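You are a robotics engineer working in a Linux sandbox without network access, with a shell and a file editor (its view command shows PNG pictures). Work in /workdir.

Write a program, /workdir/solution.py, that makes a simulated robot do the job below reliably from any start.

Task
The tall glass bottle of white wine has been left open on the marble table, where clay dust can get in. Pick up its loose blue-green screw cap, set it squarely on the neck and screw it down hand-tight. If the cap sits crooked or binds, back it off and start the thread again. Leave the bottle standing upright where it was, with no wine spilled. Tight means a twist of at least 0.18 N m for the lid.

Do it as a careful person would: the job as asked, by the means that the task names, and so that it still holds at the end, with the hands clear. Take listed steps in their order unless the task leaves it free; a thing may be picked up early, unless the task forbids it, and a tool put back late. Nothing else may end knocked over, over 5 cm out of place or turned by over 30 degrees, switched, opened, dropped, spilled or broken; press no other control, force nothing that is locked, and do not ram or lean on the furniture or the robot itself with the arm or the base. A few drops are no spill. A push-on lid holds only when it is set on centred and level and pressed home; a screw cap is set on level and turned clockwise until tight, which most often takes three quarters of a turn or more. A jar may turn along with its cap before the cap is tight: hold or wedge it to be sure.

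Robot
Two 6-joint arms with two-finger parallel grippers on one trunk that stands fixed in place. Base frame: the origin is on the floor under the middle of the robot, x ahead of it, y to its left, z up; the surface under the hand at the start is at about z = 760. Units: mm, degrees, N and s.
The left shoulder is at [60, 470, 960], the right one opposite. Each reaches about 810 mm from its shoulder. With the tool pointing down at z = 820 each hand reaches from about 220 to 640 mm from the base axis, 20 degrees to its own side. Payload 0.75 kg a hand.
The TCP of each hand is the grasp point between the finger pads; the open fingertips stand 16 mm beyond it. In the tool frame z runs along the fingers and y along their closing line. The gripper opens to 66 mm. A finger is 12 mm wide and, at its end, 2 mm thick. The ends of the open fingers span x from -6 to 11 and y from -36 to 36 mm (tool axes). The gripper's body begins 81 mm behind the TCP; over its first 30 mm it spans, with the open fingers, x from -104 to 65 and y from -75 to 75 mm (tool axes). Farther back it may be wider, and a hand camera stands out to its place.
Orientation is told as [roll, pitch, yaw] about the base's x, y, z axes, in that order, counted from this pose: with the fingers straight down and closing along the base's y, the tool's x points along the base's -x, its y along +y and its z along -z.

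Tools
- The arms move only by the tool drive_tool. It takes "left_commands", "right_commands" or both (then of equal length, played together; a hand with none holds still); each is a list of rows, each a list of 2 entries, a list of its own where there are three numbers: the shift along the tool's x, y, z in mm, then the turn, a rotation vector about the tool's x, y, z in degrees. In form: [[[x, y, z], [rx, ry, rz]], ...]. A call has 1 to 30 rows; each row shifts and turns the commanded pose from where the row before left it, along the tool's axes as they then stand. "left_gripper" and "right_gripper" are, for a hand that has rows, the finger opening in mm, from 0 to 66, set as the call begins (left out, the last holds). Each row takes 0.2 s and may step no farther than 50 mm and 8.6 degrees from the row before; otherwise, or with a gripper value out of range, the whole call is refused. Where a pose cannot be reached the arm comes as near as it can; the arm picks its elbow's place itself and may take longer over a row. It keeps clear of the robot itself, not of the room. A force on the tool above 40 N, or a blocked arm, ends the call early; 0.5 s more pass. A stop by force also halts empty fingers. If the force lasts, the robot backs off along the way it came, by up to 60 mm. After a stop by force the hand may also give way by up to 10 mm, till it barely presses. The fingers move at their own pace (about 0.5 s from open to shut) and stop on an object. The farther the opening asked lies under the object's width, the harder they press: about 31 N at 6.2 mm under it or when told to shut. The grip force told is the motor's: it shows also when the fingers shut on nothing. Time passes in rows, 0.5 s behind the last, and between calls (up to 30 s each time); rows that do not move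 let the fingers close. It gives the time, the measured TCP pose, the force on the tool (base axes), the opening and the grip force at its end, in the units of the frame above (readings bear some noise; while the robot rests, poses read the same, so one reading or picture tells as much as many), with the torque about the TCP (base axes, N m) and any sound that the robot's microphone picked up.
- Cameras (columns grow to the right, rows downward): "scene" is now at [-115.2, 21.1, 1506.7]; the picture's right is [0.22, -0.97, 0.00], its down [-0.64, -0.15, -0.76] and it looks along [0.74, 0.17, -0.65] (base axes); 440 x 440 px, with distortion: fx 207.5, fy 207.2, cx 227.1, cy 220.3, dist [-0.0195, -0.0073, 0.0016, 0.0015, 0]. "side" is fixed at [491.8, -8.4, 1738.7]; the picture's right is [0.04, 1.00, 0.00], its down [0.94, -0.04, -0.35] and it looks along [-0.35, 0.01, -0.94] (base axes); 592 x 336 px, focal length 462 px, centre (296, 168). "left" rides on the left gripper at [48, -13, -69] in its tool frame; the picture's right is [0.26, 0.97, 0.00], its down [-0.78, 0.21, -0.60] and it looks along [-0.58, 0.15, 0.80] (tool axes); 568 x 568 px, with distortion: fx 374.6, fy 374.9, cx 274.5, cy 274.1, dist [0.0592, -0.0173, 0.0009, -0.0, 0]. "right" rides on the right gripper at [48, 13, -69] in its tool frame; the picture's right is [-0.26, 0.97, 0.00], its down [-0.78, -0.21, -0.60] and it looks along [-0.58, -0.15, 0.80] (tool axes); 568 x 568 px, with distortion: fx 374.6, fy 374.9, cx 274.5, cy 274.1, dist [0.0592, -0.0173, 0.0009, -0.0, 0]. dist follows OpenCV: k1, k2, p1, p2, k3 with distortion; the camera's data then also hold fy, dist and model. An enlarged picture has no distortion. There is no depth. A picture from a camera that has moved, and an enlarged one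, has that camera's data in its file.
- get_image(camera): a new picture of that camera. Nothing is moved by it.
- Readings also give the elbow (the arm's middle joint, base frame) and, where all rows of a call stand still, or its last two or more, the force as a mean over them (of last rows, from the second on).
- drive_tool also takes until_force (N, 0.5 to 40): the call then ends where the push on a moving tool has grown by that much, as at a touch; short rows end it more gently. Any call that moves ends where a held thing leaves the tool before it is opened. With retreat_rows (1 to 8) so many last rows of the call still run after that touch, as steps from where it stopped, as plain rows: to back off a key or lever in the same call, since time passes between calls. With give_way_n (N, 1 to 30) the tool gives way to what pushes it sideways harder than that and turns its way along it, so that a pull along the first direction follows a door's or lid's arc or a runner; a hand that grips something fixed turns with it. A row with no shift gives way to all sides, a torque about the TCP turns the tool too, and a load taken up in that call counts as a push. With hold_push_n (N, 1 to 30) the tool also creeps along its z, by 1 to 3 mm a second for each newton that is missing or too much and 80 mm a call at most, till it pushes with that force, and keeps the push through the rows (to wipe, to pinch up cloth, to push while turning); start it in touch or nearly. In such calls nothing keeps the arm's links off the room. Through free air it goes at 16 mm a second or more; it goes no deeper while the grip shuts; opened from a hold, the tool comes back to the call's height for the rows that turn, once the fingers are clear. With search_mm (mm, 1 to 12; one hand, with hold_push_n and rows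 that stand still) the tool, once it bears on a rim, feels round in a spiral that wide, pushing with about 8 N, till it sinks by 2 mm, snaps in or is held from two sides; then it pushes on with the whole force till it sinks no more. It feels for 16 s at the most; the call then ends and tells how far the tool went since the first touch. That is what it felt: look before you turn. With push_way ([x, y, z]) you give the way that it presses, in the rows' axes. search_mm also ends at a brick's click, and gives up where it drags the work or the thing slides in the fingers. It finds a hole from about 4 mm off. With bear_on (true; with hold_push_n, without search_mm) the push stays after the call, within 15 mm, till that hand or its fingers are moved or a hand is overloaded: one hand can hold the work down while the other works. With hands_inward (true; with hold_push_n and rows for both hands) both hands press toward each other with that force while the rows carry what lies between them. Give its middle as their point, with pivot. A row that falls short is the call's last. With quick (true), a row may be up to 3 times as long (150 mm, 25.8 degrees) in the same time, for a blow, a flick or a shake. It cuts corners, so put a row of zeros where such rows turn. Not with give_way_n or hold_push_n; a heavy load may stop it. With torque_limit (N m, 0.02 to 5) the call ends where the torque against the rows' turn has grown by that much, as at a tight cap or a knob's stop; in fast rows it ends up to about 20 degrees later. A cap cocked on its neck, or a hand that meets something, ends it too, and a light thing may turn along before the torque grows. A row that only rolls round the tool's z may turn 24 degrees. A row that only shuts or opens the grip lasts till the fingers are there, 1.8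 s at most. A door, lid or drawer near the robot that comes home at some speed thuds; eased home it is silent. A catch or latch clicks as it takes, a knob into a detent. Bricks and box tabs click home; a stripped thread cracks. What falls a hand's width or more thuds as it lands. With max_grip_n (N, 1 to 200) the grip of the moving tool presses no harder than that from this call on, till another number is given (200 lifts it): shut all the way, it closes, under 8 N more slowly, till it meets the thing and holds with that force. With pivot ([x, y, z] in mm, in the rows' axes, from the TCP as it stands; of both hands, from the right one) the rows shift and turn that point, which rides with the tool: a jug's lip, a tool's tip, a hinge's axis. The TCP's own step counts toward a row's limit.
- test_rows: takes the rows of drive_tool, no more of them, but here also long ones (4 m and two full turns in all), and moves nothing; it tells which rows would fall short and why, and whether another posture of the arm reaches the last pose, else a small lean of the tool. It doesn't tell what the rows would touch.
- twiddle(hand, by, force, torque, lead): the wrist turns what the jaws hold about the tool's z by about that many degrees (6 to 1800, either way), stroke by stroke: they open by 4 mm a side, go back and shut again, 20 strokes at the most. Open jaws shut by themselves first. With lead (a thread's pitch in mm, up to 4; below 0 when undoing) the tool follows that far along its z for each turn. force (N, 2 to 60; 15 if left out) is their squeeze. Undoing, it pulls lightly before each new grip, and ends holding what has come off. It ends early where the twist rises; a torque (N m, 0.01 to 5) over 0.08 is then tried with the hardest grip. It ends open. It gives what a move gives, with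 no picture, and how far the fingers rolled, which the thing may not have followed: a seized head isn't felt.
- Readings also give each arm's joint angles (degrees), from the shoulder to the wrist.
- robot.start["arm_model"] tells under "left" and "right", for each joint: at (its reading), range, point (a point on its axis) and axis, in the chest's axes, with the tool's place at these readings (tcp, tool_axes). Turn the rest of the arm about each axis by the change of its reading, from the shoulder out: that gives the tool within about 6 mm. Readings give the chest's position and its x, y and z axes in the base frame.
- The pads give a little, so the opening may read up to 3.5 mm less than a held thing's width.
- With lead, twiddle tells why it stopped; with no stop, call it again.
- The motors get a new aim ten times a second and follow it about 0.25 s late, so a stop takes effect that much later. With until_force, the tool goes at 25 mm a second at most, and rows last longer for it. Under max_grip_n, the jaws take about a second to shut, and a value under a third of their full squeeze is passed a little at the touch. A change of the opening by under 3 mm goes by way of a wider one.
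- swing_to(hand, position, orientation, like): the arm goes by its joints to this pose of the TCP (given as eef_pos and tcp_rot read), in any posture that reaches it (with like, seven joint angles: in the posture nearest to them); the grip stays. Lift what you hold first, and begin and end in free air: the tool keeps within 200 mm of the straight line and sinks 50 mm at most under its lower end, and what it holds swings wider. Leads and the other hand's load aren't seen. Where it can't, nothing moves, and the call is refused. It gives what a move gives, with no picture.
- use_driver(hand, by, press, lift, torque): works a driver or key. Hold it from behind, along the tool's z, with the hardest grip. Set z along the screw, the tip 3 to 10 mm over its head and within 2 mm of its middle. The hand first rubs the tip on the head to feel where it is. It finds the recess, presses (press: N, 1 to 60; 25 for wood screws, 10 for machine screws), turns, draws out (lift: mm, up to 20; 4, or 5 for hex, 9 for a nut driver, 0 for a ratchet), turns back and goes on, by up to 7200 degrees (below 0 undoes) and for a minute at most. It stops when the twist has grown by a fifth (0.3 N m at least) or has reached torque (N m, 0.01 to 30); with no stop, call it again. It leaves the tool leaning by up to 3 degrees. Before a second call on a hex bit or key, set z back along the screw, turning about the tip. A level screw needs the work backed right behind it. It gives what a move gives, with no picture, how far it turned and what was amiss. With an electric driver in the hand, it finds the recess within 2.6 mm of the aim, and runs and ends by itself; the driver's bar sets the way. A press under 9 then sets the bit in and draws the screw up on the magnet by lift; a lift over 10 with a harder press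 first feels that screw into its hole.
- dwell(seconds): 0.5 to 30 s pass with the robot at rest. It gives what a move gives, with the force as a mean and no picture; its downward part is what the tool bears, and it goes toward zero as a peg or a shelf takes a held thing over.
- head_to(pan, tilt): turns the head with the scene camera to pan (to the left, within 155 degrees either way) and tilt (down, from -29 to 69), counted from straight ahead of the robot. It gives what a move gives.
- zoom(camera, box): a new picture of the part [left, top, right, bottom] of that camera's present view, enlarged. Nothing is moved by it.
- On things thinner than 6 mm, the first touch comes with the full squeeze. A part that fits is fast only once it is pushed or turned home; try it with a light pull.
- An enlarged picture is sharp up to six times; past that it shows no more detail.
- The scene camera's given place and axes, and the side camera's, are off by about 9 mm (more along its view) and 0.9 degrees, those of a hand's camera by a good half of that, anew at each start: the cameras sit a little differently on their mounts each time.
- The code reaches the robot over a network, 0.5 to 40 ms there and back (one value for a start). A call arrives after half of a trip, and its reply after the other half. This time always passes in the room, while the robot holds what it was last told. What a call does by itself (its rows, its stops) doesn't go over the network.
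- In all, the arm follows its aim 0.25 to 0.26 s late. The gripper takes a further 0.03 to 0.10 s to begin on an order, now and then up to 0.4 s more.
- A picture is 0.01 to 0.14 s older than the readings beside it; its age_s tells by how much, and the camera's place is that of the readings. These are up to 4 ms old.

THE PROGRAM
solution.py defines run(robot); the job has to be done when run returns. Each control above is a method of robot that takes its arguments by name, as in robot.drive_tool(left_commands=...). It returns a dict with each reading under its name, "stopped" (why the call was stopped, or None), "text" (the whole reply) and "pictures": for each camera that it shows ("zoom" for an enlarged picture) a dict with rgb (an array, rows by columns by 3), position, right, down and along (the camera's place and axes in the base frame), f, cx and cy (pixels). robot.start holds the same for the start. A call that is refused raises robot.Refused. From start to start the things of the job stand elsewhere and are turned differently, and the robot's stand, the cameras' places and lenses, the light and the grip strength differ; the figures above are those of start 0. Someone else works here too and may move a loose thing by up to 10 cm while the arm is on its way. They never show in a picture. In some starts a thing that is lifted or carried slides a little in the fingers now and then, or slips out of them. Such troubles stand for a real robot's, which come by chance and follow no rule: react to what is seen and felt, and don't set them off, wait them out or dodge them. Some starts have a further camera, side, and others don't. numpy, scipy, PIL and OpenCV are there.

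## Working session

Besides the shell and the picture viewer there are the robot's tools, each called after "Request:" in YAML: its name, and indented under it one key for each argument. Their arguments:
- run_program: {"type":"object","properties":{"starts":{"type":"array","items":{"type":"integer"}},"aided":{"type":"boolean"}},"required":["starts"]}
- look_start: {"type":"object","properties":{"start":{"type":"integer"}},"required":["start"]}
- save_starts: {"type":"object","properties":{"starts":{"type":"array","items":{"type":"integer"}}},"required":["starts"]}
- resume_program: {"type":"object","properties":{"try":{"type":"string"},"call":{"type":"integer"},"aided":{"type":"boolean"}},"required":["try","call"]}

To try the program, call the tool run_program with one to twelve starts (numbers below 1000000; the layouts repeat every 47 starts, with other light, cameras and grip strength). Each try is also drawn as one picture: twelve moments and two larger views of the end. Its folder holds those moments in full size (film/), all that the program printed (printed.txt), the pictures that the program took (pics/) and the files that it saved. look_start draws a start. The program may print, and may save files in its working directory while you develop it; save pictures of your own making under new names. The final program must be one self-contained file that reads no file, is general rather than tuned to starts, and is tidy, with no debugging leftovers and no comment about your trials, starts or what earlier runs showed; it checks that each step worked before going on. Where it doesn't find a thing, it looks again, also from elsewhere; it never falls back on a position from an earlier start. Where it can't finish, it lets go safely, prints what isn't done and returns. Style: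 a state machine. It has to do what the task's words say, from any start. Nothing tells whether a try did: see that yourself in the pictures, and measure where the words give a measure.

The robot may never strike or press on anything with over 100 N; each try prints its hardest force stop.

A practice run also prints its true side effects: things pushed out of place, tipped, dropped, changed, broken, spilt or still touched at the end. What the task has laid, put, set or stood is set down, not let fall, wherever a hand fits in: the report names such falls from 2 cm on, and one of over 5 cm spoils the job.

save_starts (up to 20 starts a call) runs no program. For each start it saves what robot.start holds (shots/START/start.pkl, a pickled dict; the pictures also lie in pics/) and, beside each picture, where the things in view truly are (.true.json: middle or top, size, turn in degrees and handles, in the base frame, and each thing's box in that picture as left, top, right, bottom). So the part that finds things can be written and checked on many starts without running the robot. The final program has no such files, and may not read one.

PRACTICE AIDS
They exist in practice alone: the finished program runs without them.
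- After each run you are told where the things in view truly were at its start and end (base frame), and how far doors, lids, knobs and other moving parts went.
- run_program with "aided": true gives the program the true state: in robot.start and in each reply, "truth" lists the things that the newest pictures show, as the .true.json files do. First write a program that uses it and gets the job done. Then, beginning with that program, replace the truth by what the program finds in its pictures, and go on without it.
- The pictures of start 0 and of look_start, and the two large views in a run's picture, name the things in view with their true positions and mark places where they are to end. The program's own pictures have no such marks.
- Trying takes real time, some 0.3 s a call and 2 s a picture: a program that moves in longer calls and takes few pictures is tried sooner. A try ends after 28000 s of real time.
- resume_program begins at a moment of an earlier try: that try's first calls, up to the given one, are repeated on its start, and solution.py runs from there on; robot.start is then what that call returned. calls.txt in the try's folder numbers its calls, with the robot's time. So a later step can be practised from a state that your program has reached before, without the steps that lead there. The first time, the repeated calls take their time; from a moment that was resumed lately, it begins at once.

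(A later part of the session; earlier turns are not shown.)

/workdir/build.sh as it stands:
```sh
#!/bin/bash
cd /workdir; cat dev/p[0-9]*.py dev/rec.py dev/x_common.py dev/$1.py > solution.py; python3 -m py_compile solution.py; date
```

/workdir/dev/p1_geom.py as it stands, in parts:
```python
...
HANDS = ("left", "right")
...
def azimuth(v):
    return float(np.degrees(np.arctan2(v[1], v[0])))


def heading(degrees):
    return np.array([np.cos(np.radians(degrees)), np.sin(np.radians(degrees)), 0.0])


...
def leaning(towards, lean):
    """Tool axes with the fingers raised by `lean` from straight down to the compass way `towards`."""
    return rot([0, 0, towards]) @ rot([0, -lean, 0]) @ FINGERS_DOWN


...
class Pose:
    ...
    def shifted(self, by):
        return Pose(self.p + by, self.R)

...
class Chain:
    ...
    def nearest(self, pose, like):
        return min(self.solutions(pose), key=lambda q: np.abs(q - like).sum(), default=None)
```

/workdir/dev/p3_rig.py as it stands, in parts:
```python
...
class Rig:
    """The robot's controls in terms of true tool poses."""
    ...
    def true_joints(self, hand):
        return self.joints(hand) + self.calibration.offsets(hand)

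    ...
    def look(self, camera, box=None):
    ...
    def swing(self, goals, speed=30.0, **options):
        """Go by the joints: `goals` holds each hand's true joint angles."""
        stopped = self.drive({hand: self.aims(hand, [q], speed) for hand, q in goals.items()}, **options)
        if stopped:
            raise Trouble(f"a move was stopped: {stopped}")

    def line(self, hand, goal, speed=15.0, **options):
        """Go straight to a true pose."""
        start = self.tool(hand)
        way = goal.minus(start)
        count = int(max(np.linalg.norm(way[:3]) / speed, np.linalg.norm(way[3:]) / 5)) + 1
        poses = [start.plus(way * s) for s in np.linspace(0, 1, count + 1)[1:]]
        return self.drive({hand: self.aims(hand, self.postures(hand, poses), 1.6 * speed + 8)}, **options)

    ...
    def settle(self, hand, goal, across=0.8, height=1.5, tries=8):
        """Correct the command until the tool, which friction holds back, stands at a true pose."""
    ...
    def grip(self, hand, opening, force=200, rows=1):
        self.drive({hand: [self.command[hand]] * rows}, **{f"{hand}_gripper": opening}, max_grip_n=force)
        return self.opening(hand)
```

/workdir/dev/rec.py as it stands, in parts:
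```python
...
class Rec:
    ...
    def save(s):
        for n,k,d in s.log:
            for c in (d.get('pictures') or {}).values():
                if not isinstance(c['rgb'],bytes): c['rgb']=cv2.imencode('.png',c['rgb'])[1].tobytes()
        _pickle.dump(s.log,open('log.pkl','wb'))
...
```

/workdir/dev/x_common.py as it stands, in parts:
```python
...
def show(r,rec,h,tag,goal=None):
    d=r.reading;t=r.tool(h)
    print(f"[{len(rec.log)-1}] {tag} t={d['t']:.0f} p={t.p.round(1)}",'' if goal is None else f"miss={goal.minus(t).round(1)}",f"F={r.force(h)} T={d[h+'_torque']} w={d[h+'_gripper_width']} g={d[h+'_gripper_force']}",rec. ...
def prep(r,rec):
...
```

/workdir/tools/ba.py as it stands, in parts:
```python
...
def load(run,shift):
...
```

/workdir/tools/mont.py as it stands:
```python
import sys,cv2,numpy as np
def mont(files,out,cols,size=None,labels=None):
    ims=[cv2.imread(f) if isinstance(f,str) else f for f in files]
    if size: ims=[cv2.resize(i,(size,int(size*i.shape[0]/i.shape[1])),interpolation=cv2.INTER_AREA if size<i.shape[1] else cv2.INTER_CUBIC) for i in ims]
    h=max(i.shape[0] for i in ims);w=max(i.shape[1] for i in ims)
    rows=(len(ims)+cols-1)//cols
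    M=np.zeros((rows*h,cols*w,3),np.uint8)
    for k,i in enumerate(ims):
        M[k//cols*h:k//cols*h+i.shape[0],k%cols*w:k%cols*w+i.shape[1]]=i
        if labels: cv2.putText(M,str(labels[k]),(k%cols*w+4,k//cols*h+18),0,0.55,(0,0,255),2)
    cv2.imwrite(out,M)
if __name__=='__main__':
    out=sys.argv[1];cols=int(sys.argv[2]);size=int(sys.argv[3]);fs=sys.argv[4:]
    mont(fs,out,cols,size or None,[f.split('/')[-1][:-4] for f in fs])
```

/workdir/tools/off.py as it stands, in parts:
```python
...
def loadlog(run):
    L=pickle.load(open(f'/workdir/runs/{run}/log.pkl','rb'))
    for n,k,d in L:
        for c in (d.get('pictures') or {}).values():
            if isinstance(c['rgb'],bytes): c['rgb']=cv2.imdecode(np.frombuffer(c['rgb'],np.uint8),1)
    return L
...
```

```bash
cd /workdir && cat dev/p2_calib.py dev/p3_rig.py
```

```text
# ---------------------------------------------------------------- self-calibration

class Calibration:
    """The joints' zero errors and the cameras' mounting errors, found from the room's features in many views."""

    PRIOR = np.r_[np.tile([1.2, 1.2, 1.2, 2.5, 2.5, 2.5, 1.5, 1.5, 1.5, 0.5, 0.5, 0.5], 2), [5.0] * 3, [0.5] * 3]
    PLAY = np.array([0.6, 0.6, 0.6, 0.06, 0.06, 0.06])
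    JOINT = {"left": slice(0, 6), "right": slice(12, 18)}
    MOUNT = {"left": slice(6, 12), "right": slice(18, 24), "scene": slice(24, 30)}

    def __init__(self, chains):
        self.chains = chains
        self.values = np.zeros(len(self.PRIOR))
        self.covariance = np.diag(self.PRIOR ** 2)

    def offsets(self, hand):
        return self.values[self.JOINT[hand]]

    def true(self, hand, q, told):
        """Where something on the hand truly is, given where the motors say it is."""
        chain = self.chains[hand]
        return chain.pose(q + self.offsets(hand)) * chain.pose(q).inverse() * told

    def camera_pose(self, view):
        mount = self.values[self.MOUNT[view.camera]]
        pose = view.told * Pose(mount[:3], rot(mount[3:]))
        return pose if view.joints is None else self.true(view.camera, view.joints, pose)

    def tilt_doubt(self, hand, q):
        """Standard deviation, in degrees, of the hand camera's tilt at the joint angles q."""
        tool = self.chains[hand].pose(q)
        gain = np.zeros((3, len(self.values)))
        gain[:, self.JOINT[hand]] = self.chains[hand].jacobian(q)[3:]
        return float(np.sqrt(np.trace((gain @ self.covariance @ gain.T)[:2, :2]))) if tool else 0.0

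    def _sensitivity(self, view):
        gain = np.zeros((6, len(self.values)))
        gain[:, self.MOUNT[view.camera]] = np.kron(np.eye(2), view.pose.R)
        if view.joints is not None:
            q = view.joints + self.offsets(view.camera)
            gain[:, self.JOINT[view.camera]] = self.chains[view.camera].jacobian(q, view.pose.p)
        return gain

    @staticmethod
    def _features(view):
        if not hasattr(view, "features"):
            mask = cv2.dilate(robot_mask(view), np.ones((21, 21))) == 0
            sift = cv2.SIFT_create(900, contrastThreshold=0.015, enable_precise_upscale=True)
            keys, descriptors = sift.detectAndCompute(cv2.cvtColor(view.rgb, cv2.COLOR_RGB2GRAY), mask.astype(np.uint8))
            small = [i for i, key in enumerate(keys) if key.size < 14]
            view.features = None
            if len(small) >= 15:
                descriptors = descriptors[small]
                view.features = (view.normalised([keys[i].pt for i in small]),
                                 np.sqrt(descriptors / descriptors.sum(1, keepdims=True)))
        return view.features

    def _tracks(self, views):
        """Features that are seen in three views or more: view number, track number and direction of each sighting."""
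        features = [self._features(view) for view in views]
        first = np.cumsum([0] + [len(f[0]) if f else 0 for f in features])
        links = [np.zeros((0, 2), int)]
        for i, j in itertools.combinations(range(len(views)), 2):
            if not (features[i] and features[j]) or views[i].pose.R[:, 2] @ views[j].pose.R[:, 2] < 0.5:
                continue
            (xi, di), (xj, dj) = features[i], features[j]
            distance = 2 - 2 * di @ dj.T
            two = np.partition(distance, 1, axis=1)
            a = np.flatnonzero(two[:, 0] < 0.58 * two[:, 1])
            b = distance[a].argmin(1)
            if len(a) < 14:
                continue
            _, agree = cv2.findEssentialMat(xi[a], xj[b], np.eye(3), cv2.USAC_ACCURATE, 0.999, 1.2 / views[i].f)
            if agree is not None and agree.sum() >= 12:
                links.append(np.c_[a + first[i], b + first[j]][agree[:, 0] > 0])
        links = np.concatenate(links)
        graph = sparse.coo_matrix((np.ones(len(links)), links.T), shape=(first[-1],) * 2)
        track = sparse.csgraph.connected_components(graph, directed=False)[1]
        seen_in = np.repeat(np.arange(len(views)), np.diff(first))
        sightings = np.bincount(track)
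        distinct = np.bincount(np.unique(track * len(views) + seen_in) // len(views))
        keep = ((sightings >= 3) & (sightings == distinct))[track]
        directions = np.concatenate([np.zeros((0, 2))] + [f[0] for f in features if f])
        return seen_in[keep], np.unique(track[keep], return_inverse=True)[1], directions[keep]

    def fit(self, views):
        """Bundle adjustment. Returns how many sightings of each view agree with the result."""
        seen_in, track, seen = self._tracks(views)
        if len(track) < 60:
            return np.zeros(len(views), int)
        n, count, shared = len(track), track.max() + 1, len(self.values)
        focal = np.array([min(view.f, 500) for view in views])[seen_in, None]
        sigma = np.r_[self.PRIOR, np.concatenate([self.PLAY * (0.1 if v.joints is None else 1) for v in views])]
        play = np.zeros((len(views), 6))

        def blocks(jacobian, owner):
            return sparse.bsr_matrix((jacobian, owner, np.arange(n + 1)),
                                     shape=(2 * n, jacobian.shape[2] * (owner.max() + 1))).tocsr()

        for step, tolerance in enumerate(np.repeat([40, 20, 10, 5, 2, 1], [4, 3, 3, 3, 4, 6])):
            for view, own in zip(views, play):
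                view.pose = self.camera_pose(view).plus(own)
            R = np.array([view.pose.R for view in views])[seen_in]
            P = np.array([view.pose.p for view in views])[seen_in]
            if step in (0, 4, 7, 10):
                ray = unit(np.einsum("nij,nj->ni", R, np.c_[seen, np.ones(n)]))
                across = np.eye(3) * 1.0001 - ray[:, :, None] * ray[:, None, :]
                lhs, rhs = np.zeros((count, 3, 3)), np.zeros((count, 3))
                np.add.at(lhs, track, across)
                np.add.at(rhs, track, np.einsum("nij,nj->ni", across, P + 800 * ray))
                points = np.linalg.solve(lhs, rhs[..., None])[..., 0]
            offset = points[track] - P
            local = np.einsum("nji,nj->ni", R, offset)
            depth = np.maximum(local[:, 2:], 30)
            residual = (local[:, :2] / depth - seen) * focal
            error = np.linalg.norm(residual, axis=1) + 1e3 * (local[:, 2] < 30)
            weight = ((1 + (error / tolerance) ** 2) ** -0.5 / max(tolerance / 2, 0.6))[:, None]
            lens = np.concatenate([np.tile(np.eye(2), (n, 1, 1)), -(local[:, :2] / depth)[..., None]], 2)
            by_point = (lens * (focal * weight / depth)[..., None]) @ R.transpose(0, 2, 1)
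            by_view = np.concatenate([-by_point, np.radians(by_point @ skew(offset))], 2)
            A, B, r = blocks(by_view, seen_in), blocks(by_point, track), (residual * weight).ravel()
            inner = np.zeros((count, 3, 3))
            np.add.at(inner, track, by_point.transpose(0, 2, 1) @ by_point)
            inner += np.eye(3) * (1e-6 + 1e-4 * (tolerance > 2) * np.trace(inner, axis1=1, axis2=2)[:, None, None])
            inner = sparse.bsr_matrix((np.linalg.inv(inner), np.arange(count), np.arange(count + 1))).tocsr()
            mixed = A.T @ B
            gain = np.c_[np.concatenate([self._sensitivity(view) for view in views]), np.eye(play.size)][:A.shape[1]]
            normal = gain.T @ (A.T @ A - mixed @ inner @ mixed.T).toarray() @ gain + np.diag(sigma ** -2)
            slope = gain.T @ (A.T @ r - mixed @ (inner @ (B.T @ r))) + np.r_[self.values, play.ravel()] / sigma ** 2
            change = -np.linalg.solve(normal, slope)
            points -= (inner @ (B.T @ r + mixed.T @ (gain @ change))).reshape(-1, 3)
            self.values += change[:shared]
            play += change[shared:].reshape(-1, 6)
        self.covariance = np.linalg.inv(normal)[:shared, :shared]
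        self.points, self.play = points, play
        return np.bincount(seen_in[error < 1.5], minlength=len(views))


def robot_mask(view):
    """The large near-black patches of a picture: fingers, arms and the robot's stand."""
    dark = (view.rgb.max(2) < 75).astype(np.uint8)
    return cv2.morphologyEx(dark, cv2.MORPH_OPEN, np.ones((9, 9)))


# ---------------------------------------------------------------- the robot

class Trouble(Exception):
    """A step did not work out."""


class Rig:
    """The robot's controls in terms of true tool poses."""

    def __init__(self, robot):
        self.robot, self.reading = robot, dict(robot.start)
        chest = Pose(np.array(self.reading["chest position"]), np.array(self.reading["chest axes"]).T)
        self.chains = {hand: Chain(self.reading["arm_model"][hand], chest) for hand in HANDS}
        self.calibration = Calibration(self.chains)
        self.command = {hand: self.told(hand) for hand in HANDS}

    def call(self, control, **arguments):
        reply = getattr(self.robot, control)(**arguments)
        self.reading.update(reply)
        return reply

    def told(self, hand):
        turn = Rotation.from_euler("xyz", self.reading[f"{hand}_tcp_rot"], degrees=True).as_matrix()
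        return Pose(np.array(self.reading[f"{hand}_eef_pos"]), turn @ FINGERS_DOWN)

    def joints(self, hand):
        return np.array(self.reading[f"{hand}_joint angles"])[JOINTS]

    def true_joints(self, hand):
        return self.joints(hand) + self.calibration.offsets(hand)

    def tool(self, hand):
        return self.calibration.true(hand, self.joints(hand), self.told(hand))

    def opening(self, hand):
        return self.reading[f"{hand}_gripper_width"]

    def force(self, hand):
        return np.array(self.reading[f"{hand}_contact_force"])

    def look(self, camera, box=None):
        if box is None:
            picture = self.call("get_image", camera=camera)["pictures"][camera]
        else:
            picture = self.call("zoom", camera=camera, box=[float(b) for b in box])["pictures"]["zoom"]
        view = View(camera, picture, self.joints(camera) if camera in HANDS else None)
        view.pose = self.calibration.camera_pose(view)
        return view

    def _rows(self, hand, aims):
        rows, last = [], self.command[hand]
        for aim in aims:
            step = last.inverse() * aim
            rows.append([step.p.tolist(), rotvec(step.R).tolist()])
            last = aim
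        return rows

    def drive(self, aims, **options):
        """Play each hand's aims (poses as the motors count them). Returns why it stopped, if it did."""
        length = max(len(path) for path in aims.values())
        aims = {hand: path + path[-1:] * (length - len(path)) for hand, path in aims.items()}
        for first in range(0, length, 30):
            rows = {f"{hand}_commands": self._rows(hand, path[first:first + 30]) for hand, path in aims.items()}
            stopped = self.call("drive_tool", **rows, **options)["stopped"]
            for hand, path in aims.items():
                self.command[hand] = self.told(hand) if stopped else path[first:first + 30][-1]
            if stopped:
                return stopped
        return None

    def aims(self, hand, postures, speed):
        """Aims that lead through true joint angles, at most `speed` mm a row."""
        chain, offsets = self.chains[hand], self.calibration.offsets(hand)
        q = chain.nearest(self.command[hand], self.joints(hand))
        if q is None or np.abs(q - self.joints(hand)).max() > 25:
            q = self.joints(hand)
        out = [self.command[hand]]
        for posture in postures:
            goal = posture - offsets
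            fine = [out[-1]] + [chain.pose(q + (goal - q) * s) for s in np.linspace(0, 1, 9)[1:]]
            steps = np.array([b.minus(a) for a, b in zip(fine, fine[1:])])
            count = max(8 * np.linalg.norm(steps[:, :3], axis=1).max() / speed,
                        8 * np.linalg.norm(steps[:, 3:], axis=1).max() / min(7.0, 0.4 * speed + 2), np.abs(goal - q).max() / 9)
            out += [chain.pose(q + (goal - q) * s) for s in np.linspace(0, 1, int(count) + 2)[1:]]
            q = goal
        return out[1:]

    def postures(self, hand, poses):
        """True joint angles along true poses, each nearest to the one before."""
        out, q = [], self.true_joints(hand)
        for pose in poses:
            q = self.chains[hand].nearest(pose, q)
            if q is None:
                raise Trouble(f"the {hand} arm cannot reach {np.round(pose.p)}")
            out.append(q)
        return out

    def swing(self, goals, speed=30.0, **options):
        """Go by the joints: `goals` holds each hand's true joint angles."""
        stopped = self.drive({hand: self.aims(hand, [q], speed) for hand, q in goals.items()}, **options)
        if stopped:
            raise Trouble(f"a move was stopped: {stopped}")

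    def line(self, hand, goal, speed=15.0, **options):
        """Go straight to a true pose."""
        start = self.tool(hand)
        way = goal.minus(start)
        count = int(max(np.linalg.norm(way[:3]) / speed, np.linalg.norm(way[3:]) / 5)) + 1
        poses = [start.plus(way * s) for s in np.linspace(0, 1, count + 1)[1:]]
        return self.drive({hand: self.aims(hand, self.postures(hand, poses), 1.6 * speed + 8)}, **options)

    def nudge(self, hand, step, **options):
        """Move the command by a shift and a turn in base axes."""
        count = int(np.linalg.norm(step[:3]) / 6 + np.linalg.norm(step[3:]) / 4) + 1
        return self.drive({hand: [self.command[hand].plus(step * (i + 1) / count) for i in range(count)]}, **options)

    def settle(self, hand, goal, across=0.8, height=1.5, tries=8):
        """Correct the command until the tool, which friction holds back, stands at a true pose."""
        for _ in range(tries):
            miss = goal.minus(self.tool(hand))
            if np.hypot(*miss[:2]) < across and abs(miss[2]) < height and np.linalg.norm(miss[3:]) < 1.0:
                break
            if self.nudge(hand, miss * [0.85, 0.85, 0.85, 0.6, 0.6, 0.6]):
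                break
        return goal.minus(self.tool(hand))

    def grip(self, hand, opening, force=200, rows=1):
        self.drive({hand: [self.command[hand]] * rows}, **{f"{hand}_gripper": opening}, max_grip_n=force)
        return self.opening(hand)
```

```bash
cd /workdir && cat dev/rec.py dev/x_common.py dev/e5.py tools/off.py; cat runs/009_start0/printed.txt; tail -30 runs/009_start0/calls.txt
```

```text
import pickle as _pickle, time as _time
np.set_printoptions(precision=2, suppress=True, linewidth=170)
class Rec:
    def __init__(s,robot):
        s._r=robot;s.start=robot.start;s.Refused=robot.Refused;s.log=[('start',{},robot.start)]
    def __getattr__(s,name):
        def call(**k):
            try: d=getattr(s._r,name)(**k)
            except s.Refused as e:
                s.log.append((name,k,{'refused':str(e)}));raise
            s.log.append((name,k,d));return d
        return call
    def save(s):
        for n,k,d in s.log:
            for c in (d.get('pictures') or {}).values():
                if not isinstance(c['rgb'],bytes): c['rgb']=cv2.imencode('.png',c['rgb'])[1].tobytes()
        _pickle.dump(s.log,open('log.pkl','wb'))
    def truth(s,name):
        for n,k,d in s.log[::-1]:
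            for t in d.get('truth') or []:
                if t['name']==name: return t
    def tr(s):
        f=lambda t: t and (t.get('centre'),'yaw',t.get('yaw'),'tilt',t.get('tilt'),{k:v for k,v in t.items() if k not in('name','centre','yaw','tilt','size','foot_top_z')} or '')
        return f"B{f(s.truth('white wine bottle'))} C{f(s.truth('lid'))}".replace("'",'').replace('.0,',',').replace(', ',' ')
SURVEY=[(0,0,1150,10,10,0),(22,-20,1130,-5,25,0),(10,30,1125,0,45,0),(-6,-30,1130,40,35,0),(20,-50,1160,50,5,0),(12,0,1140,15,22,30),(30,20,1130,25,40,-20)]
def survey(r,B):
    views=[]
    for k,(da,dr,z,dh,lean_,roll) in enumerate(SURVEY):
        goals={}
        for h,s in zip(HANDS,(1,-1)):
            ch=r.chains[h];d=(B-ch.shoulder)[:2];a0=azimuth(d);rad=np.clip(np.hypot(*d)-190,260,380)+dr
            p=ch.shoulder+rad*heading(a0+s*da);p[2]=z
            goals[h]=[q for q in ch.solutions(Pose(p,leaning(a0+s*dh,lean_)@rot([0,0,s*roll]))) if q[4]>0][0]
        r.swing(goals,speed=35)
        views+=[r.look(h) for h in HANDS]
    return views
def zoom_at(r,cam,P,half,ref):
    u=ref.project(P);u=np.clip(u,half,ref.size-half)
    return r.look(cam,[u[0]-half,u[1]-half,u[0]+half,u[1]+half])
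def show(r,rec,h,tag,goal=None):
    d=r.reading;t=r.tool(h)
    print(f"[{len(rec.log)-1}] {tag} t={d['t']:.0f} p={t.p.round(1)}",'' if goal is None else f"miss={goal.minus(t).round(1)}",f"F={r.force(h)} T={d[h+'_torque']} w={d[h+'_gripper_width']} g={d[h+'_gripper_force']}",rec.tr(),d['stopped'] or '')
def prep(r,rec):
    B=np.array(rec.truth('white wine bottle')['centre']);B[2]=1056
    C=np.array([370,-70,772.]) if rec.truth('lid') is None else np.array(rec.truth('lid')['centre'])
    r.call('head_to',pan=5,tilt=47)
    V=survey(r,B)
    sc=r.look('scene')
    V+=[zoom_at(r,'scene',[520,y,850],70,sc) for y in (120,-150)]
    n=r.calibration.fit(V);print(n);print(r.calibration.values.round(3).tolist())
    return B,C,sc
def run(robot):
    rec=Rec(robot);r=Rig(rec)
    try:
        B,C,sc=prep(r,rec)
        h='right';az=azimuth(C-r.chains[h].shoulder);R=leaning(az,45)
        G=Pose(C+[0,0,4]-6*R[:,2],R)
        r.swing({h:r.chains[h].nearest(G.shifted([0,0,120]-100*R[:,2]),r.true_joints(h))})
        g=G.shifted([0,0,30]);r.line(h,g);r.settle(h,g,1,3);show(r,rec,h,'above',g);v=r.look(h)
        r.line(h,G.shifted([0,0,12]),speed=6);show(r,rec,h,'down',G);r.settle(h,G);show(r,rec,h,'at',G);v=r.look(h)
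        r.grip(h,0,rows=5);show(r,rec,h,'shut',G);v=r.look(h)
        r.line(h,G.shifted([0,0,50]));show(r,rec,h,'lift');v=r.look(h)
        az=azimuth(B-r.chains[h].shoulder);R=leaning(az,45)
        r.line(h,G.shifted([0,0,130]-40*heading(az)))
        r.swing({h:r.chains[h].nearest(Pose(B+[0,0,60]-100*heading(az),R),[50,0,90,0,40,0])});show(r,rec,h,'up')
        h='left';az2=azimuth(B-r.chains[h].shoulder);R2=leaning(az2,90)
        for back in (120,0):
            g=Pose(B-[0,0,45]-back*R2[:,2],R2)
            if back==120: r.swing({h:r.chains[h].nearest(g,[50,0,90,0,-40,0])})
            r.line(h,g)
        r.settle(h,g);show(r,rec,h,'neck',g);v=r.look(h)
        r.grip(h,0,rows=5);show(r,rec,h,'held',g);v=r.look(h)
        h='right';g=Pose(B+[0,0,16+25]-6*R[:,2],R);r.line(h,g);r.settle(h,g);show(r,rec,h,'hover',g)
        r.look(h);r.look('left');zoom_at(r,'scene',B,37,sc);show(r,rec,h,'hover',g)
    finally: rec.save()
import pickle,sys,glob,time
import numpy as np
np.set_printoptions(precision=2,suppress=True,linewidth=190)
for f in sorted(glob.glob('/workdir/dev/p[0-9]*.py')): exec(compile(open(f).read(),f,'exec'))
def loadlog(run):
    L=pickle.load(open(f'/workdir/runs/{run}/log.pkl','rb'))
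    for n,k,d in L:
        for c in (d.get('pictures') or {}).values():
            if isinstance(c['rgb'],bytes): c['rgb']=cv2.imdecode(np.frombuffer(c['rgb'],np.uint8),1)
    return L
def chains_of(st):
    chest=Pose(np.array(st['chest position']),np.array(st['chest axes']).T)
    return {h:Chain(st['arm_model'][h],chest) for h in HANDS}
def views_of(L):
    last={};out=[]
    for k,(n,a,d) in enumerate(L):
        last.update(d)
        for cn,c in (d.get('pictures') or {}).items():
            cam=a['camera'] if cn=='zoom' else cn
            v=View(cam,c,np.array(last[cam+'_joint angles'])[JOINTS] if cam in HANDS else None);v.k=k;v.zoom=cn=='zoom';v.last=dict(last);out.append(v)
    return out
def told(d,h): return Pose(np.array(d[h+'_eef_pos']),Rotation.from_euler('xyz',d[h+'_tcp_rot'],degrees=True).as_matrix()@FINGERS_DOWN)
sys.path.insert(0,'/workdir/tools')
from mont import mont
def calibrated(run,nsurvey=24):
    L=loadlog(run);ch=chains_of(L[0][2]);V=[v for v in views_of(L) if v.camera!='side' and v.k>0]
    c=Calibration(ch);S=[v for v in V if v.k<=nsurvey+2 and (v.camera in HANDS or v.zoom)];c.fit(S)
    for v in V:
        if v not in S: v.pose=c.camera_pose(v)
    return L,V,c,S
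def rectify(v,B,z0,z1,half,s):
    d=unit((B-v.pose.p)*[1,1,0]);side=np.cross(d,UP)
    zz,xx=np.meshgrid(np.arange(z1,z0,-1/s),np.arange(-half,half,1/s),indexing='ij')
    u=v.project(B*[1,1,0]+zz[...,None]*UP+xx[...,None]*side).astype(np.float32)
    return cv2.remap(v.rgb,u[...,0],u[...,1],cv2.INTER_CUBIC)[...,::-1].copy()
[ 51  64  81  90  54 103  27  25  40  57  86 120  50  61  39  29]
[-0.809, -0.077, -0.923, 1.216, 2.851, 2.492, -1.828, -0.764, 1.907, -0.01, -0.389, -0.191, 0.637, -0.598, 0.012, -0.314, -2.016, -0.896, -2.112, 2.906, 0.834, -0.165, -0.736, -0.357, 5.563, 11.507, 2.032, 0.76, -0.816, -0.771]
[28] above t=24 p=[368.  -72.9 810.2] miss=[-0.6 -0.5  0.  -0.2 -0.   0.1] F=[-5.7 -9.6  6.9] T=[-0.36, 0.33, -0.03] w=65.9 g=0.2 B([389 41 908.0] yaw 18 tilt 0 ) C([370 -70 772.0] yaw -180 tilt 0 ) 
[30] down t=25 p=[367.3 -72.7 797.1] miss=[  0.1  -0.7 -16.9  -0.2  -0.3   0. ] F=[-4.7 -5.3  6.7] T=[-0.32, 0.3, -0.03] w=65.9 g=0.1 B([389 41 908.0] yaw 18 tilt 0 ) C([370 -70 772.0] yaw -180 tilt 0 ) 
[38] at t=32 p=[369.  -71.8 782.4] miss=[-1.6 -1.5 -2.1 -0.2  0.8 -0.4] F=[-1.8 -5.  12.7] T=[-0.07, -0.56, 0.01] w=65.8 g=0.0 B([389 41 908.0] yaw 18 tilt 0 ) C([370 -70 772.0] yaw -180 tilt 0 ) 
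[40] shut t=33 p=[377.2 -78.1 782.3] miss=[-9.8  4.7 -2.1 -0.5  0.5  1.3] F=[ 2.8 -7.1 12.7] T=[0.12, -0.51, 0.02] w=32.3 g=31.3 B([389 41 908.0] yaw 18 tilt 0 ) C([378 -75 777.0] yaw 176 tilt 6 ) 
[42] lift t=35 p=[367.5 -74.2 820.5]  F=[ 7.1  8.6 -9.6] T=[0.34, -0.2, -0.01] w=32.1 g=30.7 B([389 41 908.0] yaw 18 tilt 0 ) C([369 -71 815.0] yaw 177 tilt 6 ) 
[45] up t=41 p=[ 334.5  -44.6 1098.1]  F=[ 0.1 -1.4 -9.2] T=[0.32, -0.13, 0.03] w=31.3 g=31.1 B([389 41 908.0] yaw 18 tilt 0 ) C([337 -38 1092.0] yaw -175 tilt 1 ) 
[49] neck t=48 p=[ 389.6   40.9 1012.2] miss=[-0.6  0.1 -1.2 -0.  -0.3 -0.1] F=[-8.4 11.   2.6] T=[-0.33, -0.26, -0.01] w=66.0 g=0.0 B([389 41 908.0] yaw 18 tilt 0 ) C([336 -37 1097.0] yaw -175 tilt 1 ) 
[51] held t=50 p=[ 389.2   39.4 1011.1] miss=[-0.2  1.6 -0.1 -0.1 -0.2  0.1] F=[-7.1  7.6  5. ] T=[0.29, 0.23, 0.09] w=25.1 g=31.7 B([390 42 908.0] yaw 18 tilt 1 ) C([336 -37 1097.0] yaw -175 tilt 1 ) 
[61] hover t=58 p=[ 386.1   37.  1100.1] miss=[ 0.6  0.5  1.1  0.5 -0.1 -0.1] F=[ -9.7 -16.8  -7.7] T=[-0.18, 0.18, 0.01] w=31.3 g=31.1 B([390 41 908.0] yaw 18 tilt 1 ) C([389 43 1093.0] yaw -175 tilt 1 ) 
[64] hover t=58 p=[ 386.1   37.  1100.1] miss=[ 0.6  0.5  1.1  0.5 -0.1 -0.1] F=[ -9.7 -16.8  -7.7] T=[-0.18, 0.18, 0.01] w=31.3 g=31.1 B([390 41 908.0] yaw 18 tilt 1 ) C([389 43 1093.0] yaw -175 tilt 1 ) 
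35 29.3 s drive_tool
36 30.1 s drive_tool
37 30.8 s drive_tool
38 31.5 s drive_tool
39 31.5 s get_image
40 33.3 s drive_tool
41 33.3 s get_image
42 34.8 s drive_tool
43 34.8 s get_image
44 38.8 s drive_tool
45 40.9 s drive_tool
46 44.1 s drive_tool
47 44.8 s drive_tool
48 47.1 s drive_tool
49 48.0 s drive_tool
50 48.0 s get_image
51 49.8 s drive_tool
52 49.8 s get_image
53 51.8 s drive_tool
54 52.5 s drive_tool
55 53.3 s drive_tool
56 54.0 s drive_tool
57 54.8 s drive_tool
58 55.5 s drive_tool
59 56.2 s drive_tool
60 56.9 s drive_tool
61 57.6 s drive_tool
62 57.6 s get_image
63 57.6 s get_image
64 57.6 s zoom
```

View /workdir/runs/009_start0/film.png

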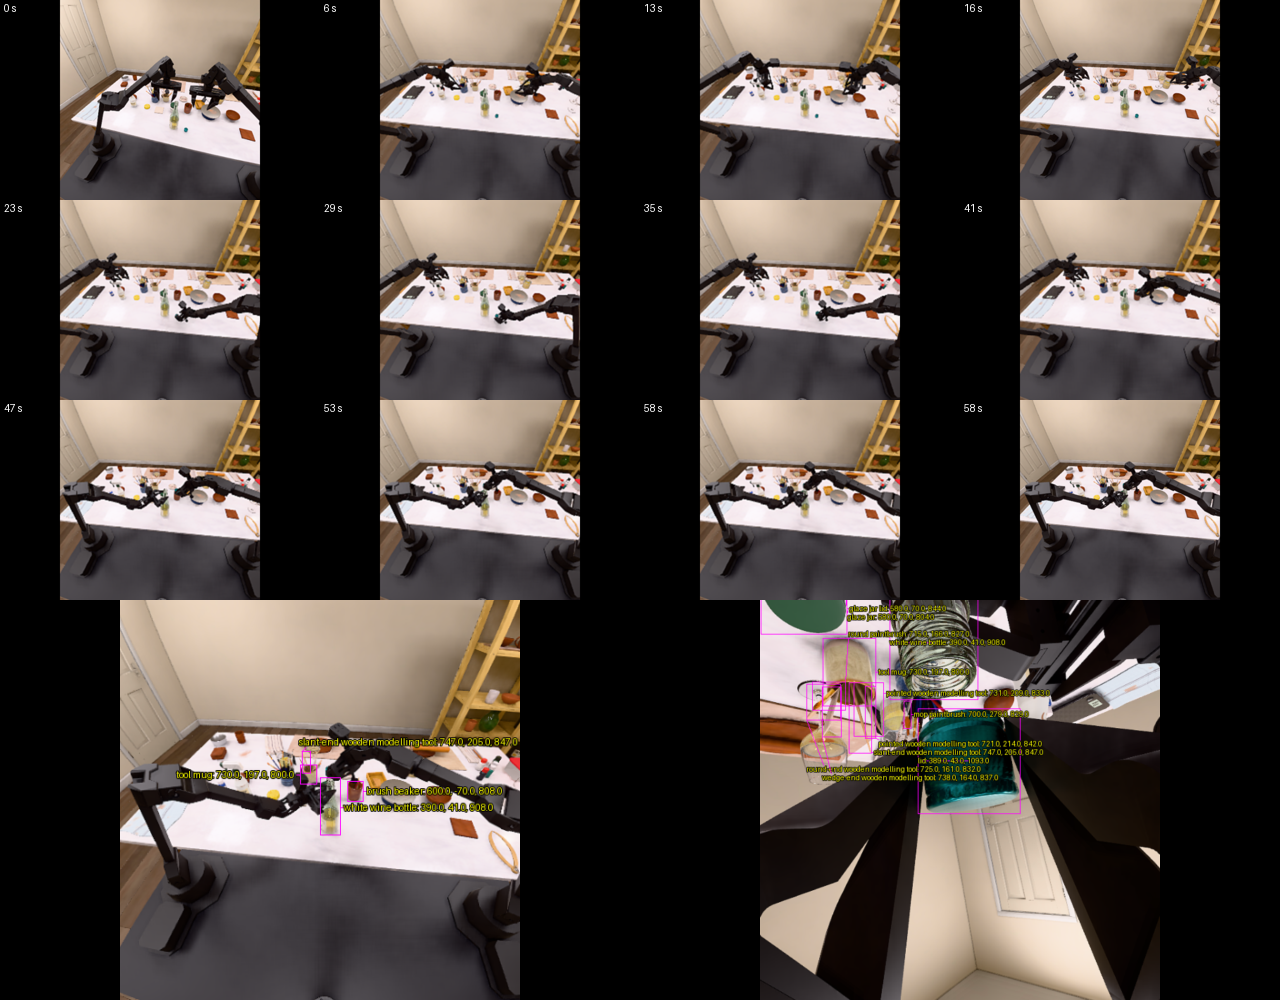

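```bash
cd /workdir && ls runs/009_start0 runs/009_start0/pics; cat tools/mont.py
```

```text
runs/009_start0:
calls.txt
film
film.png
log.pkl
pics
printed.txt
solution.py

runs/009_start0/pics:
000_left.json
000_left.png
000_right.json
000_right.png
000_scene.json
000_scene.png
000_side.json
000_side.png
003_left.json
003_left.png
004_right.json
004_right.png
006_left.json
006_left.png
007_right.json
007_right.png
010_left.json
010_left.png
011_right.json
011_right.png
013_left.json
013_left.png
014_right.json
014_right.png
016_left.json
016_left.png
017_right.json
017_right.png
020_left.json
020_left.png
021_right.json
021_right.png
023_left.json
023_left.png
024_right.json
024_right.png
025_scene.json
025_scene.png
026_zoom.json
026_zoom.png
027_zoom.json
027_zoom.png
032_right.json
032_right.png
043_right.json
043_right.png
045_right.json
045_right.png
048_right.json
048_right.png
057_left.json
057_left.png
059_left.json
059_left.png
071_right.json
071_right.png
072_left.json
072_left.png
073_zoom.json
073_zoom.png
import sys,cv2,numpy as np
def mont(files,out,cols,size=None,labels=None):
    ims=[cv2.imread(f) if isinstance(f,str) else f for f in files]
    if size: ims=[cv2.resize(i,(size,int(size*i.shape[0]/i.shape[1])),interpolation=cv2.INTER_AREA if size<i.shape[1] else cv2.INTER_CUBIC) for i in ims]
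    h=max(i.shape[0] for i in ims);w=max(i.shape[1] for i in ims)
    rows=(len(ims)+cols-1)//cols
    M=np.zeros((rows*h,cols*w,3),np.uint8)
    for k,i in enumerate(ims):
        M[k//cols*h:k//cols*h+i.shape[0],k%cols*w:k%cols*w+i.shape[1]]=i
        if labels: cv2.putText(M,str(labels[k]),(k%cols*w+4,k//cols*h+18),0,0.55,(0,0,255),2)
    cv2.imwrite(out,M)
if __name__=='__main__':
    out=sys.argv[1];cols=int(sys.argv[2]);size=int(sys.argv[3]);fs=sys.argv[4:]
    mont(fs,out,cols,size or None,[f.split('/')[-1][:-4] for f in fs])
```

```bash
cd /workdir && cat >> dev/x_common.py <<'EOF'
def dump(r,rec,name,**extra):
    rob=r.robot;r.robot=None;rd=r.reading;r.reading={k:v for k,v in rd.items() if k!='pictures'}
    _pickle.dump(dict(reading=r.reading,values=r.calibration.values,cov=r.calibration.covariance,command={h:(c.p,c.R) for h,c in r.command.items()},extra=extra),open(f'/workdir/out/state_{name}.pkl','wb'))
    r.robot=rob;r.reading=rd;print('dumped',name,'at call',len(rec.log)-1)
def restore(rec,name):
    s=_pickle.load(open(f'/workdir/out/state_{name}.pkl','rb'))
    st=dict(s['reading']);st.update(rec.start);rec.start=st;rec.log=[('start',{},st)]
    r=Rig(rec);r.calibration.values=s['values'];r.calibration.covariance=s['cov'];r.command={h:Pose(*c) for h,c in s['command'].items()}
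    return r,s['extra']
EOF
cat > dev/e6.py <<'EOF'
def run(robot):
    rec=Rec(robot);r=Rig(rec)
    try:
        B,C,sc=prep(r,rec)
        h='right';az=azimuth(C-r.chains[h].shoulder);R=leaning(az,45)
        G=Pose(C+[0,0,9]-7*R[:,2],R)
        r.swing({h:r.chains[h].nearest(G.shifted([0,0,120]-100*R[:,2]),r.true_joints(h))})
        g=G.shifted([0,0,30]);r.line(h,g);r.settle(h,g,1,3);show(r,rec,h,'above',g);v=r.look(h)
        r.line(h,G.shifted([0,0,12]),speed=6);show(r,rec,h,'down',G);r.settle(h,G);show(r,rec,h,'at',G);v=r.look(h)
        r.grip(h,0,rows=5);show(r,rec,h,'shut',G);v=r.look(h)
        r.line(h,G.shifted([0,0,50]));v=r.look(h);show(r,rec,h,'lift')
        az=azimuth(B-r.chains[h].shoulder)+25;R=leaning(az,45)
        r.line(h,G.shifted([0,0,130]-40*heading(az)))
        r.swing({h:r.chains[h].nearest(Pose(B+[0,0,60]-100*heading(az),R),[50,0,90,0,40,0])});show(r,rec,h,'up')
        h='left';az2=azimuth(B-r.chains[h].shoulder);R2=leaning(az2,90)
        for back in (120,0):
            g=Pose(B-[0,0,50]-back*R2[:,2],R2)
            if back==120: r.swing({h:r.chains[h].nearest(g,[50,0,90,0,-40,0])})
            r.line(h,g)
        r.settle(h,g);show(r,rec,h,'neck',g);v=r.look(h)
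        r.grip(h,0,rows=5);v=r.look(h);show(r,rec,h,'held',g)
        h='right';g=Pose(B+[0,0,21+12]-7*R[:,2],R);r.line(h,g.shifted([0,0,15]));r.settle(h,g);r.look(h);r.look('left');show(r,rec,h,'hover',g)
        dump(r,rec,'a',B=B,R=R,g=(g.p,g.R))
    finally: rec.save()
EOF
./build.sh e6
```

```text
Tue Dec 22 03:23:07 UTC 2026
```

Request:
run_program:
  starts: [0]
  aided: true

```text
start 0: the program ran to its end; ended at 65 s after 69 calls; force stops 1, the hardest at 40 N; side effects: wine bottle is still touched; wine bottle/cap is still touched; picture: runs/010_start0/film.png
truly, at the start (base frame, mm): white wine bottle middle [389.0, 41.0, 908.0], turned 18.0 degrees; lid middle [370.0, -70.0, 772.0], turned -180.0 degrees; glaze jar lid middle [580.0, 70.0, 844.0], turned -90.0 degrees; stirring stick middle [579.0, -80.0, 853.0], turned -177.0 degrees; glaze brush middle [571.0, -70.0, 854.0], turned -174.0 degrees
truly, at the end (base frame, mm): white wine bottle middle [400.0, 50.0, 910.0], turned 22.0 degrees; lid middle [393.0, 43.0, 1081.0], turned -150.0 degrees; glaze jar lid middle [580.0, 70.0, 844.0], turned -90.0 degrees; stirring stick middle [579.0, -80.0, 853.0], turned -177.0 degrees; glaze brush middle [571.0, -70.0, 854.0], turned -174.0 degrees; glaze jar middle [580.0, 70.0, 804.0], turned -90.0 degrees; brush beaker middle [600.0, -70.0, 808.0], turned -180.0 degrees; bisque tile middle [550.0, 220.0, 764.0], turned -176.0 degrees; round paintbrush middle [715.0, 166.0, 827.0], turned 175.0 degrees; round-end wooden modelling tool middle [725.0, 161.0, 832.0], turned -159.0 degrees; wedge-end wooden modelling tool middle [738.0, 164.0, 837.0], turned 177.0 degrees; pointed wooden modelling tool middle [721.0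, 214.0, 842.0], turned -153.0 degrees; pointed wooden modelling tool middle [731.0, 209.0, 833.0], turned -173.0 degrees; slant-end wooden modelling tool middle [747.0, 205.0, 847.0], turned -150.0 degrees; mop paintbrush middle [700.0, 279.0, 829.0], turned -162.0 degrees; tool mug middle [730.0, 197.0, 800.0], turned 64.0 degrees
truly, parts that move: small spray bottle trigger turns from 0 (shut) to 20 (open) degrees: -0 at the start, -0 to -0 on the way, -0 at the end; banding wheel top turns from 0 (shut) to 360 (open) degrees: 0 at the start, 0 to 0 on the way, 0 at the end
[ 57  65  86  92  60  98  39  26  52  47  94 105  59  49  43  36]
[-1.113, -0.816, -0.193, 1.162, 2.722, 2.517, -2.279, 0.21, 2.991, 0.142, -0.406, -0.157, 1.154, -0.888, -0.047, -0.317, -1.861, -0.911, -2.032, 2.948, -0.112, -0.242, -0.771, -0.377, 0.721, 11.167, 1.582, 0.792, -0.794, -1.039]
[34] above t=29 p=[366.5 -74.5 814.3] miss=[ 0.5  0.6  1.6  0.1 -0.   0.1] F=[6.  6.  0.3] T=[-0.33, 0.28, 0.03] w=65.9 g=0.1 B([389 41 908.0] yaw 18 tilt 0 ) C([370 -70 772.0] yaw -180 tilt 0 ) 
[36] down t=30 p=[366.4 -73.8 800.5] miss=[  0.6  -0.1 -14.5   0.3  -0.1   0.1] F=[-8.4 -9.3  6.5] T=[-0.32, 0.33, -0.05] w=65.9 g=0.0 B([389 41 908.0] yaw 18 tilt 0 ) C([370 -70 772.0] yaw -180 tilt 0 ) 
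[44] at t=36 p=[368.1 -74.7 785.6] miss=[-1.2  0.8  0.3  0.1  0.2  0.3] F=[2.3 1.9 3.3] T=[0.07, -0.07, 0.04] w=65.9 g=0.0 B([389 41 908.0] yaw 18 tilt 0 ) C([370 -70 772.0] yaw -180 tilt 0 ) 
[46] shut t=38 p=[367.3 -74.3 785.1] miss=[-0.3  0.4  0.8  0.  -0.1  0.1] F=[-0.9  0.2  4.2] T=[0.01, -0.02, -0.03] w=31.2 g=30.9 B([389 41 908.0] yaw 18 tilt 0 ) C([372 -72 773.0] yaw 179 tilt 1 ) 
[49] lift t=39 p=[364.9 -73.9 825.3]  F=[ 5.4  5.3 -9.5] T=[0.28, -0.26, 0.07] w=31.2 g=31.1 B([389 41 908.0] yaw 18 tilt 0 ) C([371 -72 813.0] yaw 179 tilt 2 ) 
[51] up t=46 p=[ 379.7  -44.8 1071.2]  F=[-2.4 -0.2 -9.5] T=[0.1, -0.28, -0.22] w=31.2 g=31.2 B([389 41 908.0] yaw 18 tilt 0 ) C([383 -38 1058.0] yaw -151 tilt 3 ) 
[59] neck t=56 p=[ 389.3   41.3 1006.3] miss=[-0.3 -0.3 -0.3  0.4  0.3  0. ] F=[ 1.3 -3.5  7. ] T=[0.41, 0.32, 0.07] w=66.0 g=0.2 B([389 41 908.0] yaw 18 tilt 0 ) C([384 -38 1064.0] yaw -151 tilt 3 ) 
[62] held t=58 p=[ 389.3   41.  1005.6] miss=[-0.3  0.   0.4  0.2  0.4  0.3] F=[ 0.2 -1.   6. ] T=[0.41, 0.27, 0.1] w=26.7 g=31.3 B([389 41 908.0] yaw 18 tilt 0 ) C([384 -38 1065.0] yaw -151 tilt 3 ) 
[69] hover t=65 p=[ 388.4   36.5 1094.6] miss=[-0.1 -0.4 -0.6  0.2 -0.2 -0.4] F=[ 4.8  6.9 -2.1] T=[-0.35, 0.19, 0.15] w=31.2 g=30.7 B([400 50 910.0] yaw 22 tilt 5 ) C([393 43 1081.0] yaw -150 tilt 2 ) 
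dumped a at call 69
```

```bash
cd /workdir && cat > tools/dbg.py <<'EOF'
exec(open('/workdir/tools/off.py').read())
L=loadlog(sys.argv[1]);a,b=int(sys.argv[2]),int(sys.argv[3])
for k,(n,arg,d) in enumerate(L):
    if a<=k<=b and n not in('get_image','zoom'):
        print(k,n,{x:(len(y) if isinstance(y,list) and 'commands' in x else y) for x,y in arg.items()})
        t=d.get('text','')
        if len(sys.argv)>4: print(t)
        else:
            for h in HANDS:
                if h+'_commands' in arg: print('   ',h,d.get(h+'_eef_pos'),d.get(h+'_tcp_rot'),d.get(h+'_joint angles'),'F',d.get(h+'_contact_force'),d.get('t'),d.get('stopped'))
EOF
python3 tools/dbg.py 010_start0 47 69; python3 tools/dbg.py 010_start0 51 51 v
```

```text
48 drive_tool {'right_commands': 4}
    right [368.6, -86.1, 813.0] [1.5, -41.2, 49.2] [51.1, 25.6, 0.0, 118.0, -2.9, -4.7, 4.3] F [5.4, 5.3, -9.5] 39.2 None
50 drive_tool {'right_commands': 20}
    right [373.8, -109.6, 876.4] [-0.1, -44.0, 49.2] [49.0, 14.2, 0.0, 121.9, -12.4, -0.1, 12.2] F [9.1, 12.7, -5.4] 43.1 None
51 drive_tool {'right_commands': 12}
    right [383.4, -52.1, 1060.6] [4.7, -40.7, 77.6] [42.7, 13.0, 0.0, 82.2, 31.8, 56.5, -47.8] F [-2.4, -0.2, -9.5] 46.3 None
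52 drive_tool {'left_commands': 13}
    left [305.9, 130.3, 1013.5] [129.7, -86.2, 175.9] [53.7, 0.3, 0.0, 147.8, -0.9, -60.4, -2.5] F [1.8, -0.6, 8.5] 49.4 None
53 drive_tool {'left_commands': 1}
    left [304.5, 130.5, 1013.0] [131.6, -86.1, 173.8] [53.9, 0.4, 0.0, 148.0, -0.8, -60.9, -2.5] F [1.0, 0.0, 8.9] 50.1 None
54 drive_tool {'left_commands': 9}
    left [375.6, 35.4, 1010.5] [126.5, -86.2, 179.1] [53.7, 16.5, 0.0, 122.9, -1.0, -51.6, -2.4] F [-8.2, 10.7, 2.8] 52.5 None
55 drive_tool {'left_commands': 1}
    left [377.9, 32.1, 1008.0] [118.7, -86.2, -173.1] [53.7, 17.2, 0.0, 122.1, -1.0, -51.0, -2.7] F [-7.7, 10.7, 2.8] 53.2 None
56 drive_tool {'left_commands': 1}
    left [378.1, 31.9, 1007.7] [116.6, -86.2, -171.0] [53.7, 17.2, 0.0, 122.0, -1.0, -50.9, -2.8] F [-6.7, 9.1, 4.2] 53.9 None
57 drive_tool {'left_commands': 1}
    left [378.2, 32.1, 1007.4] [116.4, -86.3, -170.9] [53.7, 17.2, 0.0, 122.0, -1.1, -50.9, -2.7] F [-3.8, 4.7, 6.4] 54.6 None
58 drive_tool {'left_commands': 1}
    left [378.0, 32.4, 1008.1] [123.4, -86.4, -177.9] [53.7, 17.3, 0.0, 122.1, -1.1, -51.3, -2.4] F [1.1, -2.9, 6.9] 55.3 None
59 drive_tool {'left_commands': 1}
    left [378.1, 33.3, 1006.7] [124.0, -86.1, -178.5] [53.5, 17.5, 0.0, 122.3, -1.4, -51.9, -2.3] F [1.3, -3.5, 7.0] 56.0 None
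61 drive_tool {'left_commands': 5, 'left_gripper': 0, 'max_grip_n': 200}
    left [378.1, 33.0, 1006.1] [121.4, -86.0, -176.2] [53.5, 17.5, 0.0, 122.3, -1.8, -51.8, -2.3] F [0.2, -1.0, 6.0] 58.0 None
63 drive_tool {'right_commands': 7}
    right [419.2, 18.1, 1060.6] [1.8, -40.3, 77.5] [46.9, 28.3, 0.0, 58.5, 24.2, 60.3, -37.2] F [5.3, 4.8, 2.2] 60.2 stopped in row 7 (right hand): the force on the tool passed its limit at 40 N (the readings are from after the stop); the commanded pose is now the measured one
64 drive_tool {'right_commands': 6}
    right [410.4, 18.3, 1063.3] [2.4, -40.3, 77.4] [47.5, 27.0, 0.0, 60.0, 24.4, 60.1, -36.9] F [21.1, 14.3, 5.3] 62.0 None
65 drive_tool {'right_commands': 5}
    right [386.6, 32.8, 1075.0] [4.1, -41.5, 79.0] [49.6, 26.6, 0.0, 59.1, 26.1, 61.1, -36.8] F [-2.3, -2.5, -9.4] 63.6 None
66 drive_tool {'right_commands': 2}
    right [389.5, 31.6, 1080.1] [3.9, -42.2, 78.8] [49.2, 26.3, 0.0, 58.8, 26.5, 61.1, -37.0] F [1.0, 2.0, -6.2] 64.5 None
67 drive_tool {'right_commands': 2}
    right [394.5, 28.7, 1082.0] [3.3, -42.7, 79.4] [48.6, 26.3, 0.0, 58.7, 26.9, 61.0, -38.1] F [4.8, 6.9, -2.1] 65.4 None
51 drive_tool {'right_commands': 12}
t: 46.3
left_eef_pos: [404.3, 330.1, 1127.3]
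left_tcp_rot: [-16.5, -36.3, -1.7]
left_contact_force: [4.2, -0.4, 0.1]
left_torque: [0.06, 0.02, -0.01]
left_gripper_width: 66.0
left_gripper_force: 0.0
left_joint angles: [18.9, -21.2, 0.0, 107.3, 7.3, 55.1, 9.6]
left_elbow: [9.7, 486.0, 1259.3]
right_eef_pos: [383.4, -52.1, 1060.6]
right_tcp_rot: [4.7, -40.7, 77.6]
right_contact_force: [-2.4, -0.2, -9.5]
right_torque: [0.1, -0.28, -0.22]
right_gripper_width: 31.2
right_gripper_force: 31.2
right_joint angles: [42.7, 13.0, 0.0, 82.2, 31.8, 56.5, -47.8]
right_elbow: [154.0, -383.6, 1235.8]
right joints allow a turn about the tool's z of: [220.0, -120.0]
chest position: [0.1, -0.1, 960.0]
chest axes: [[1.0, 0.0, 0.0], [0.0, 1.0, 0.0], [0.0, 0.0, 1.0]]
head pan, tilt: [5.1, 46.9]
```

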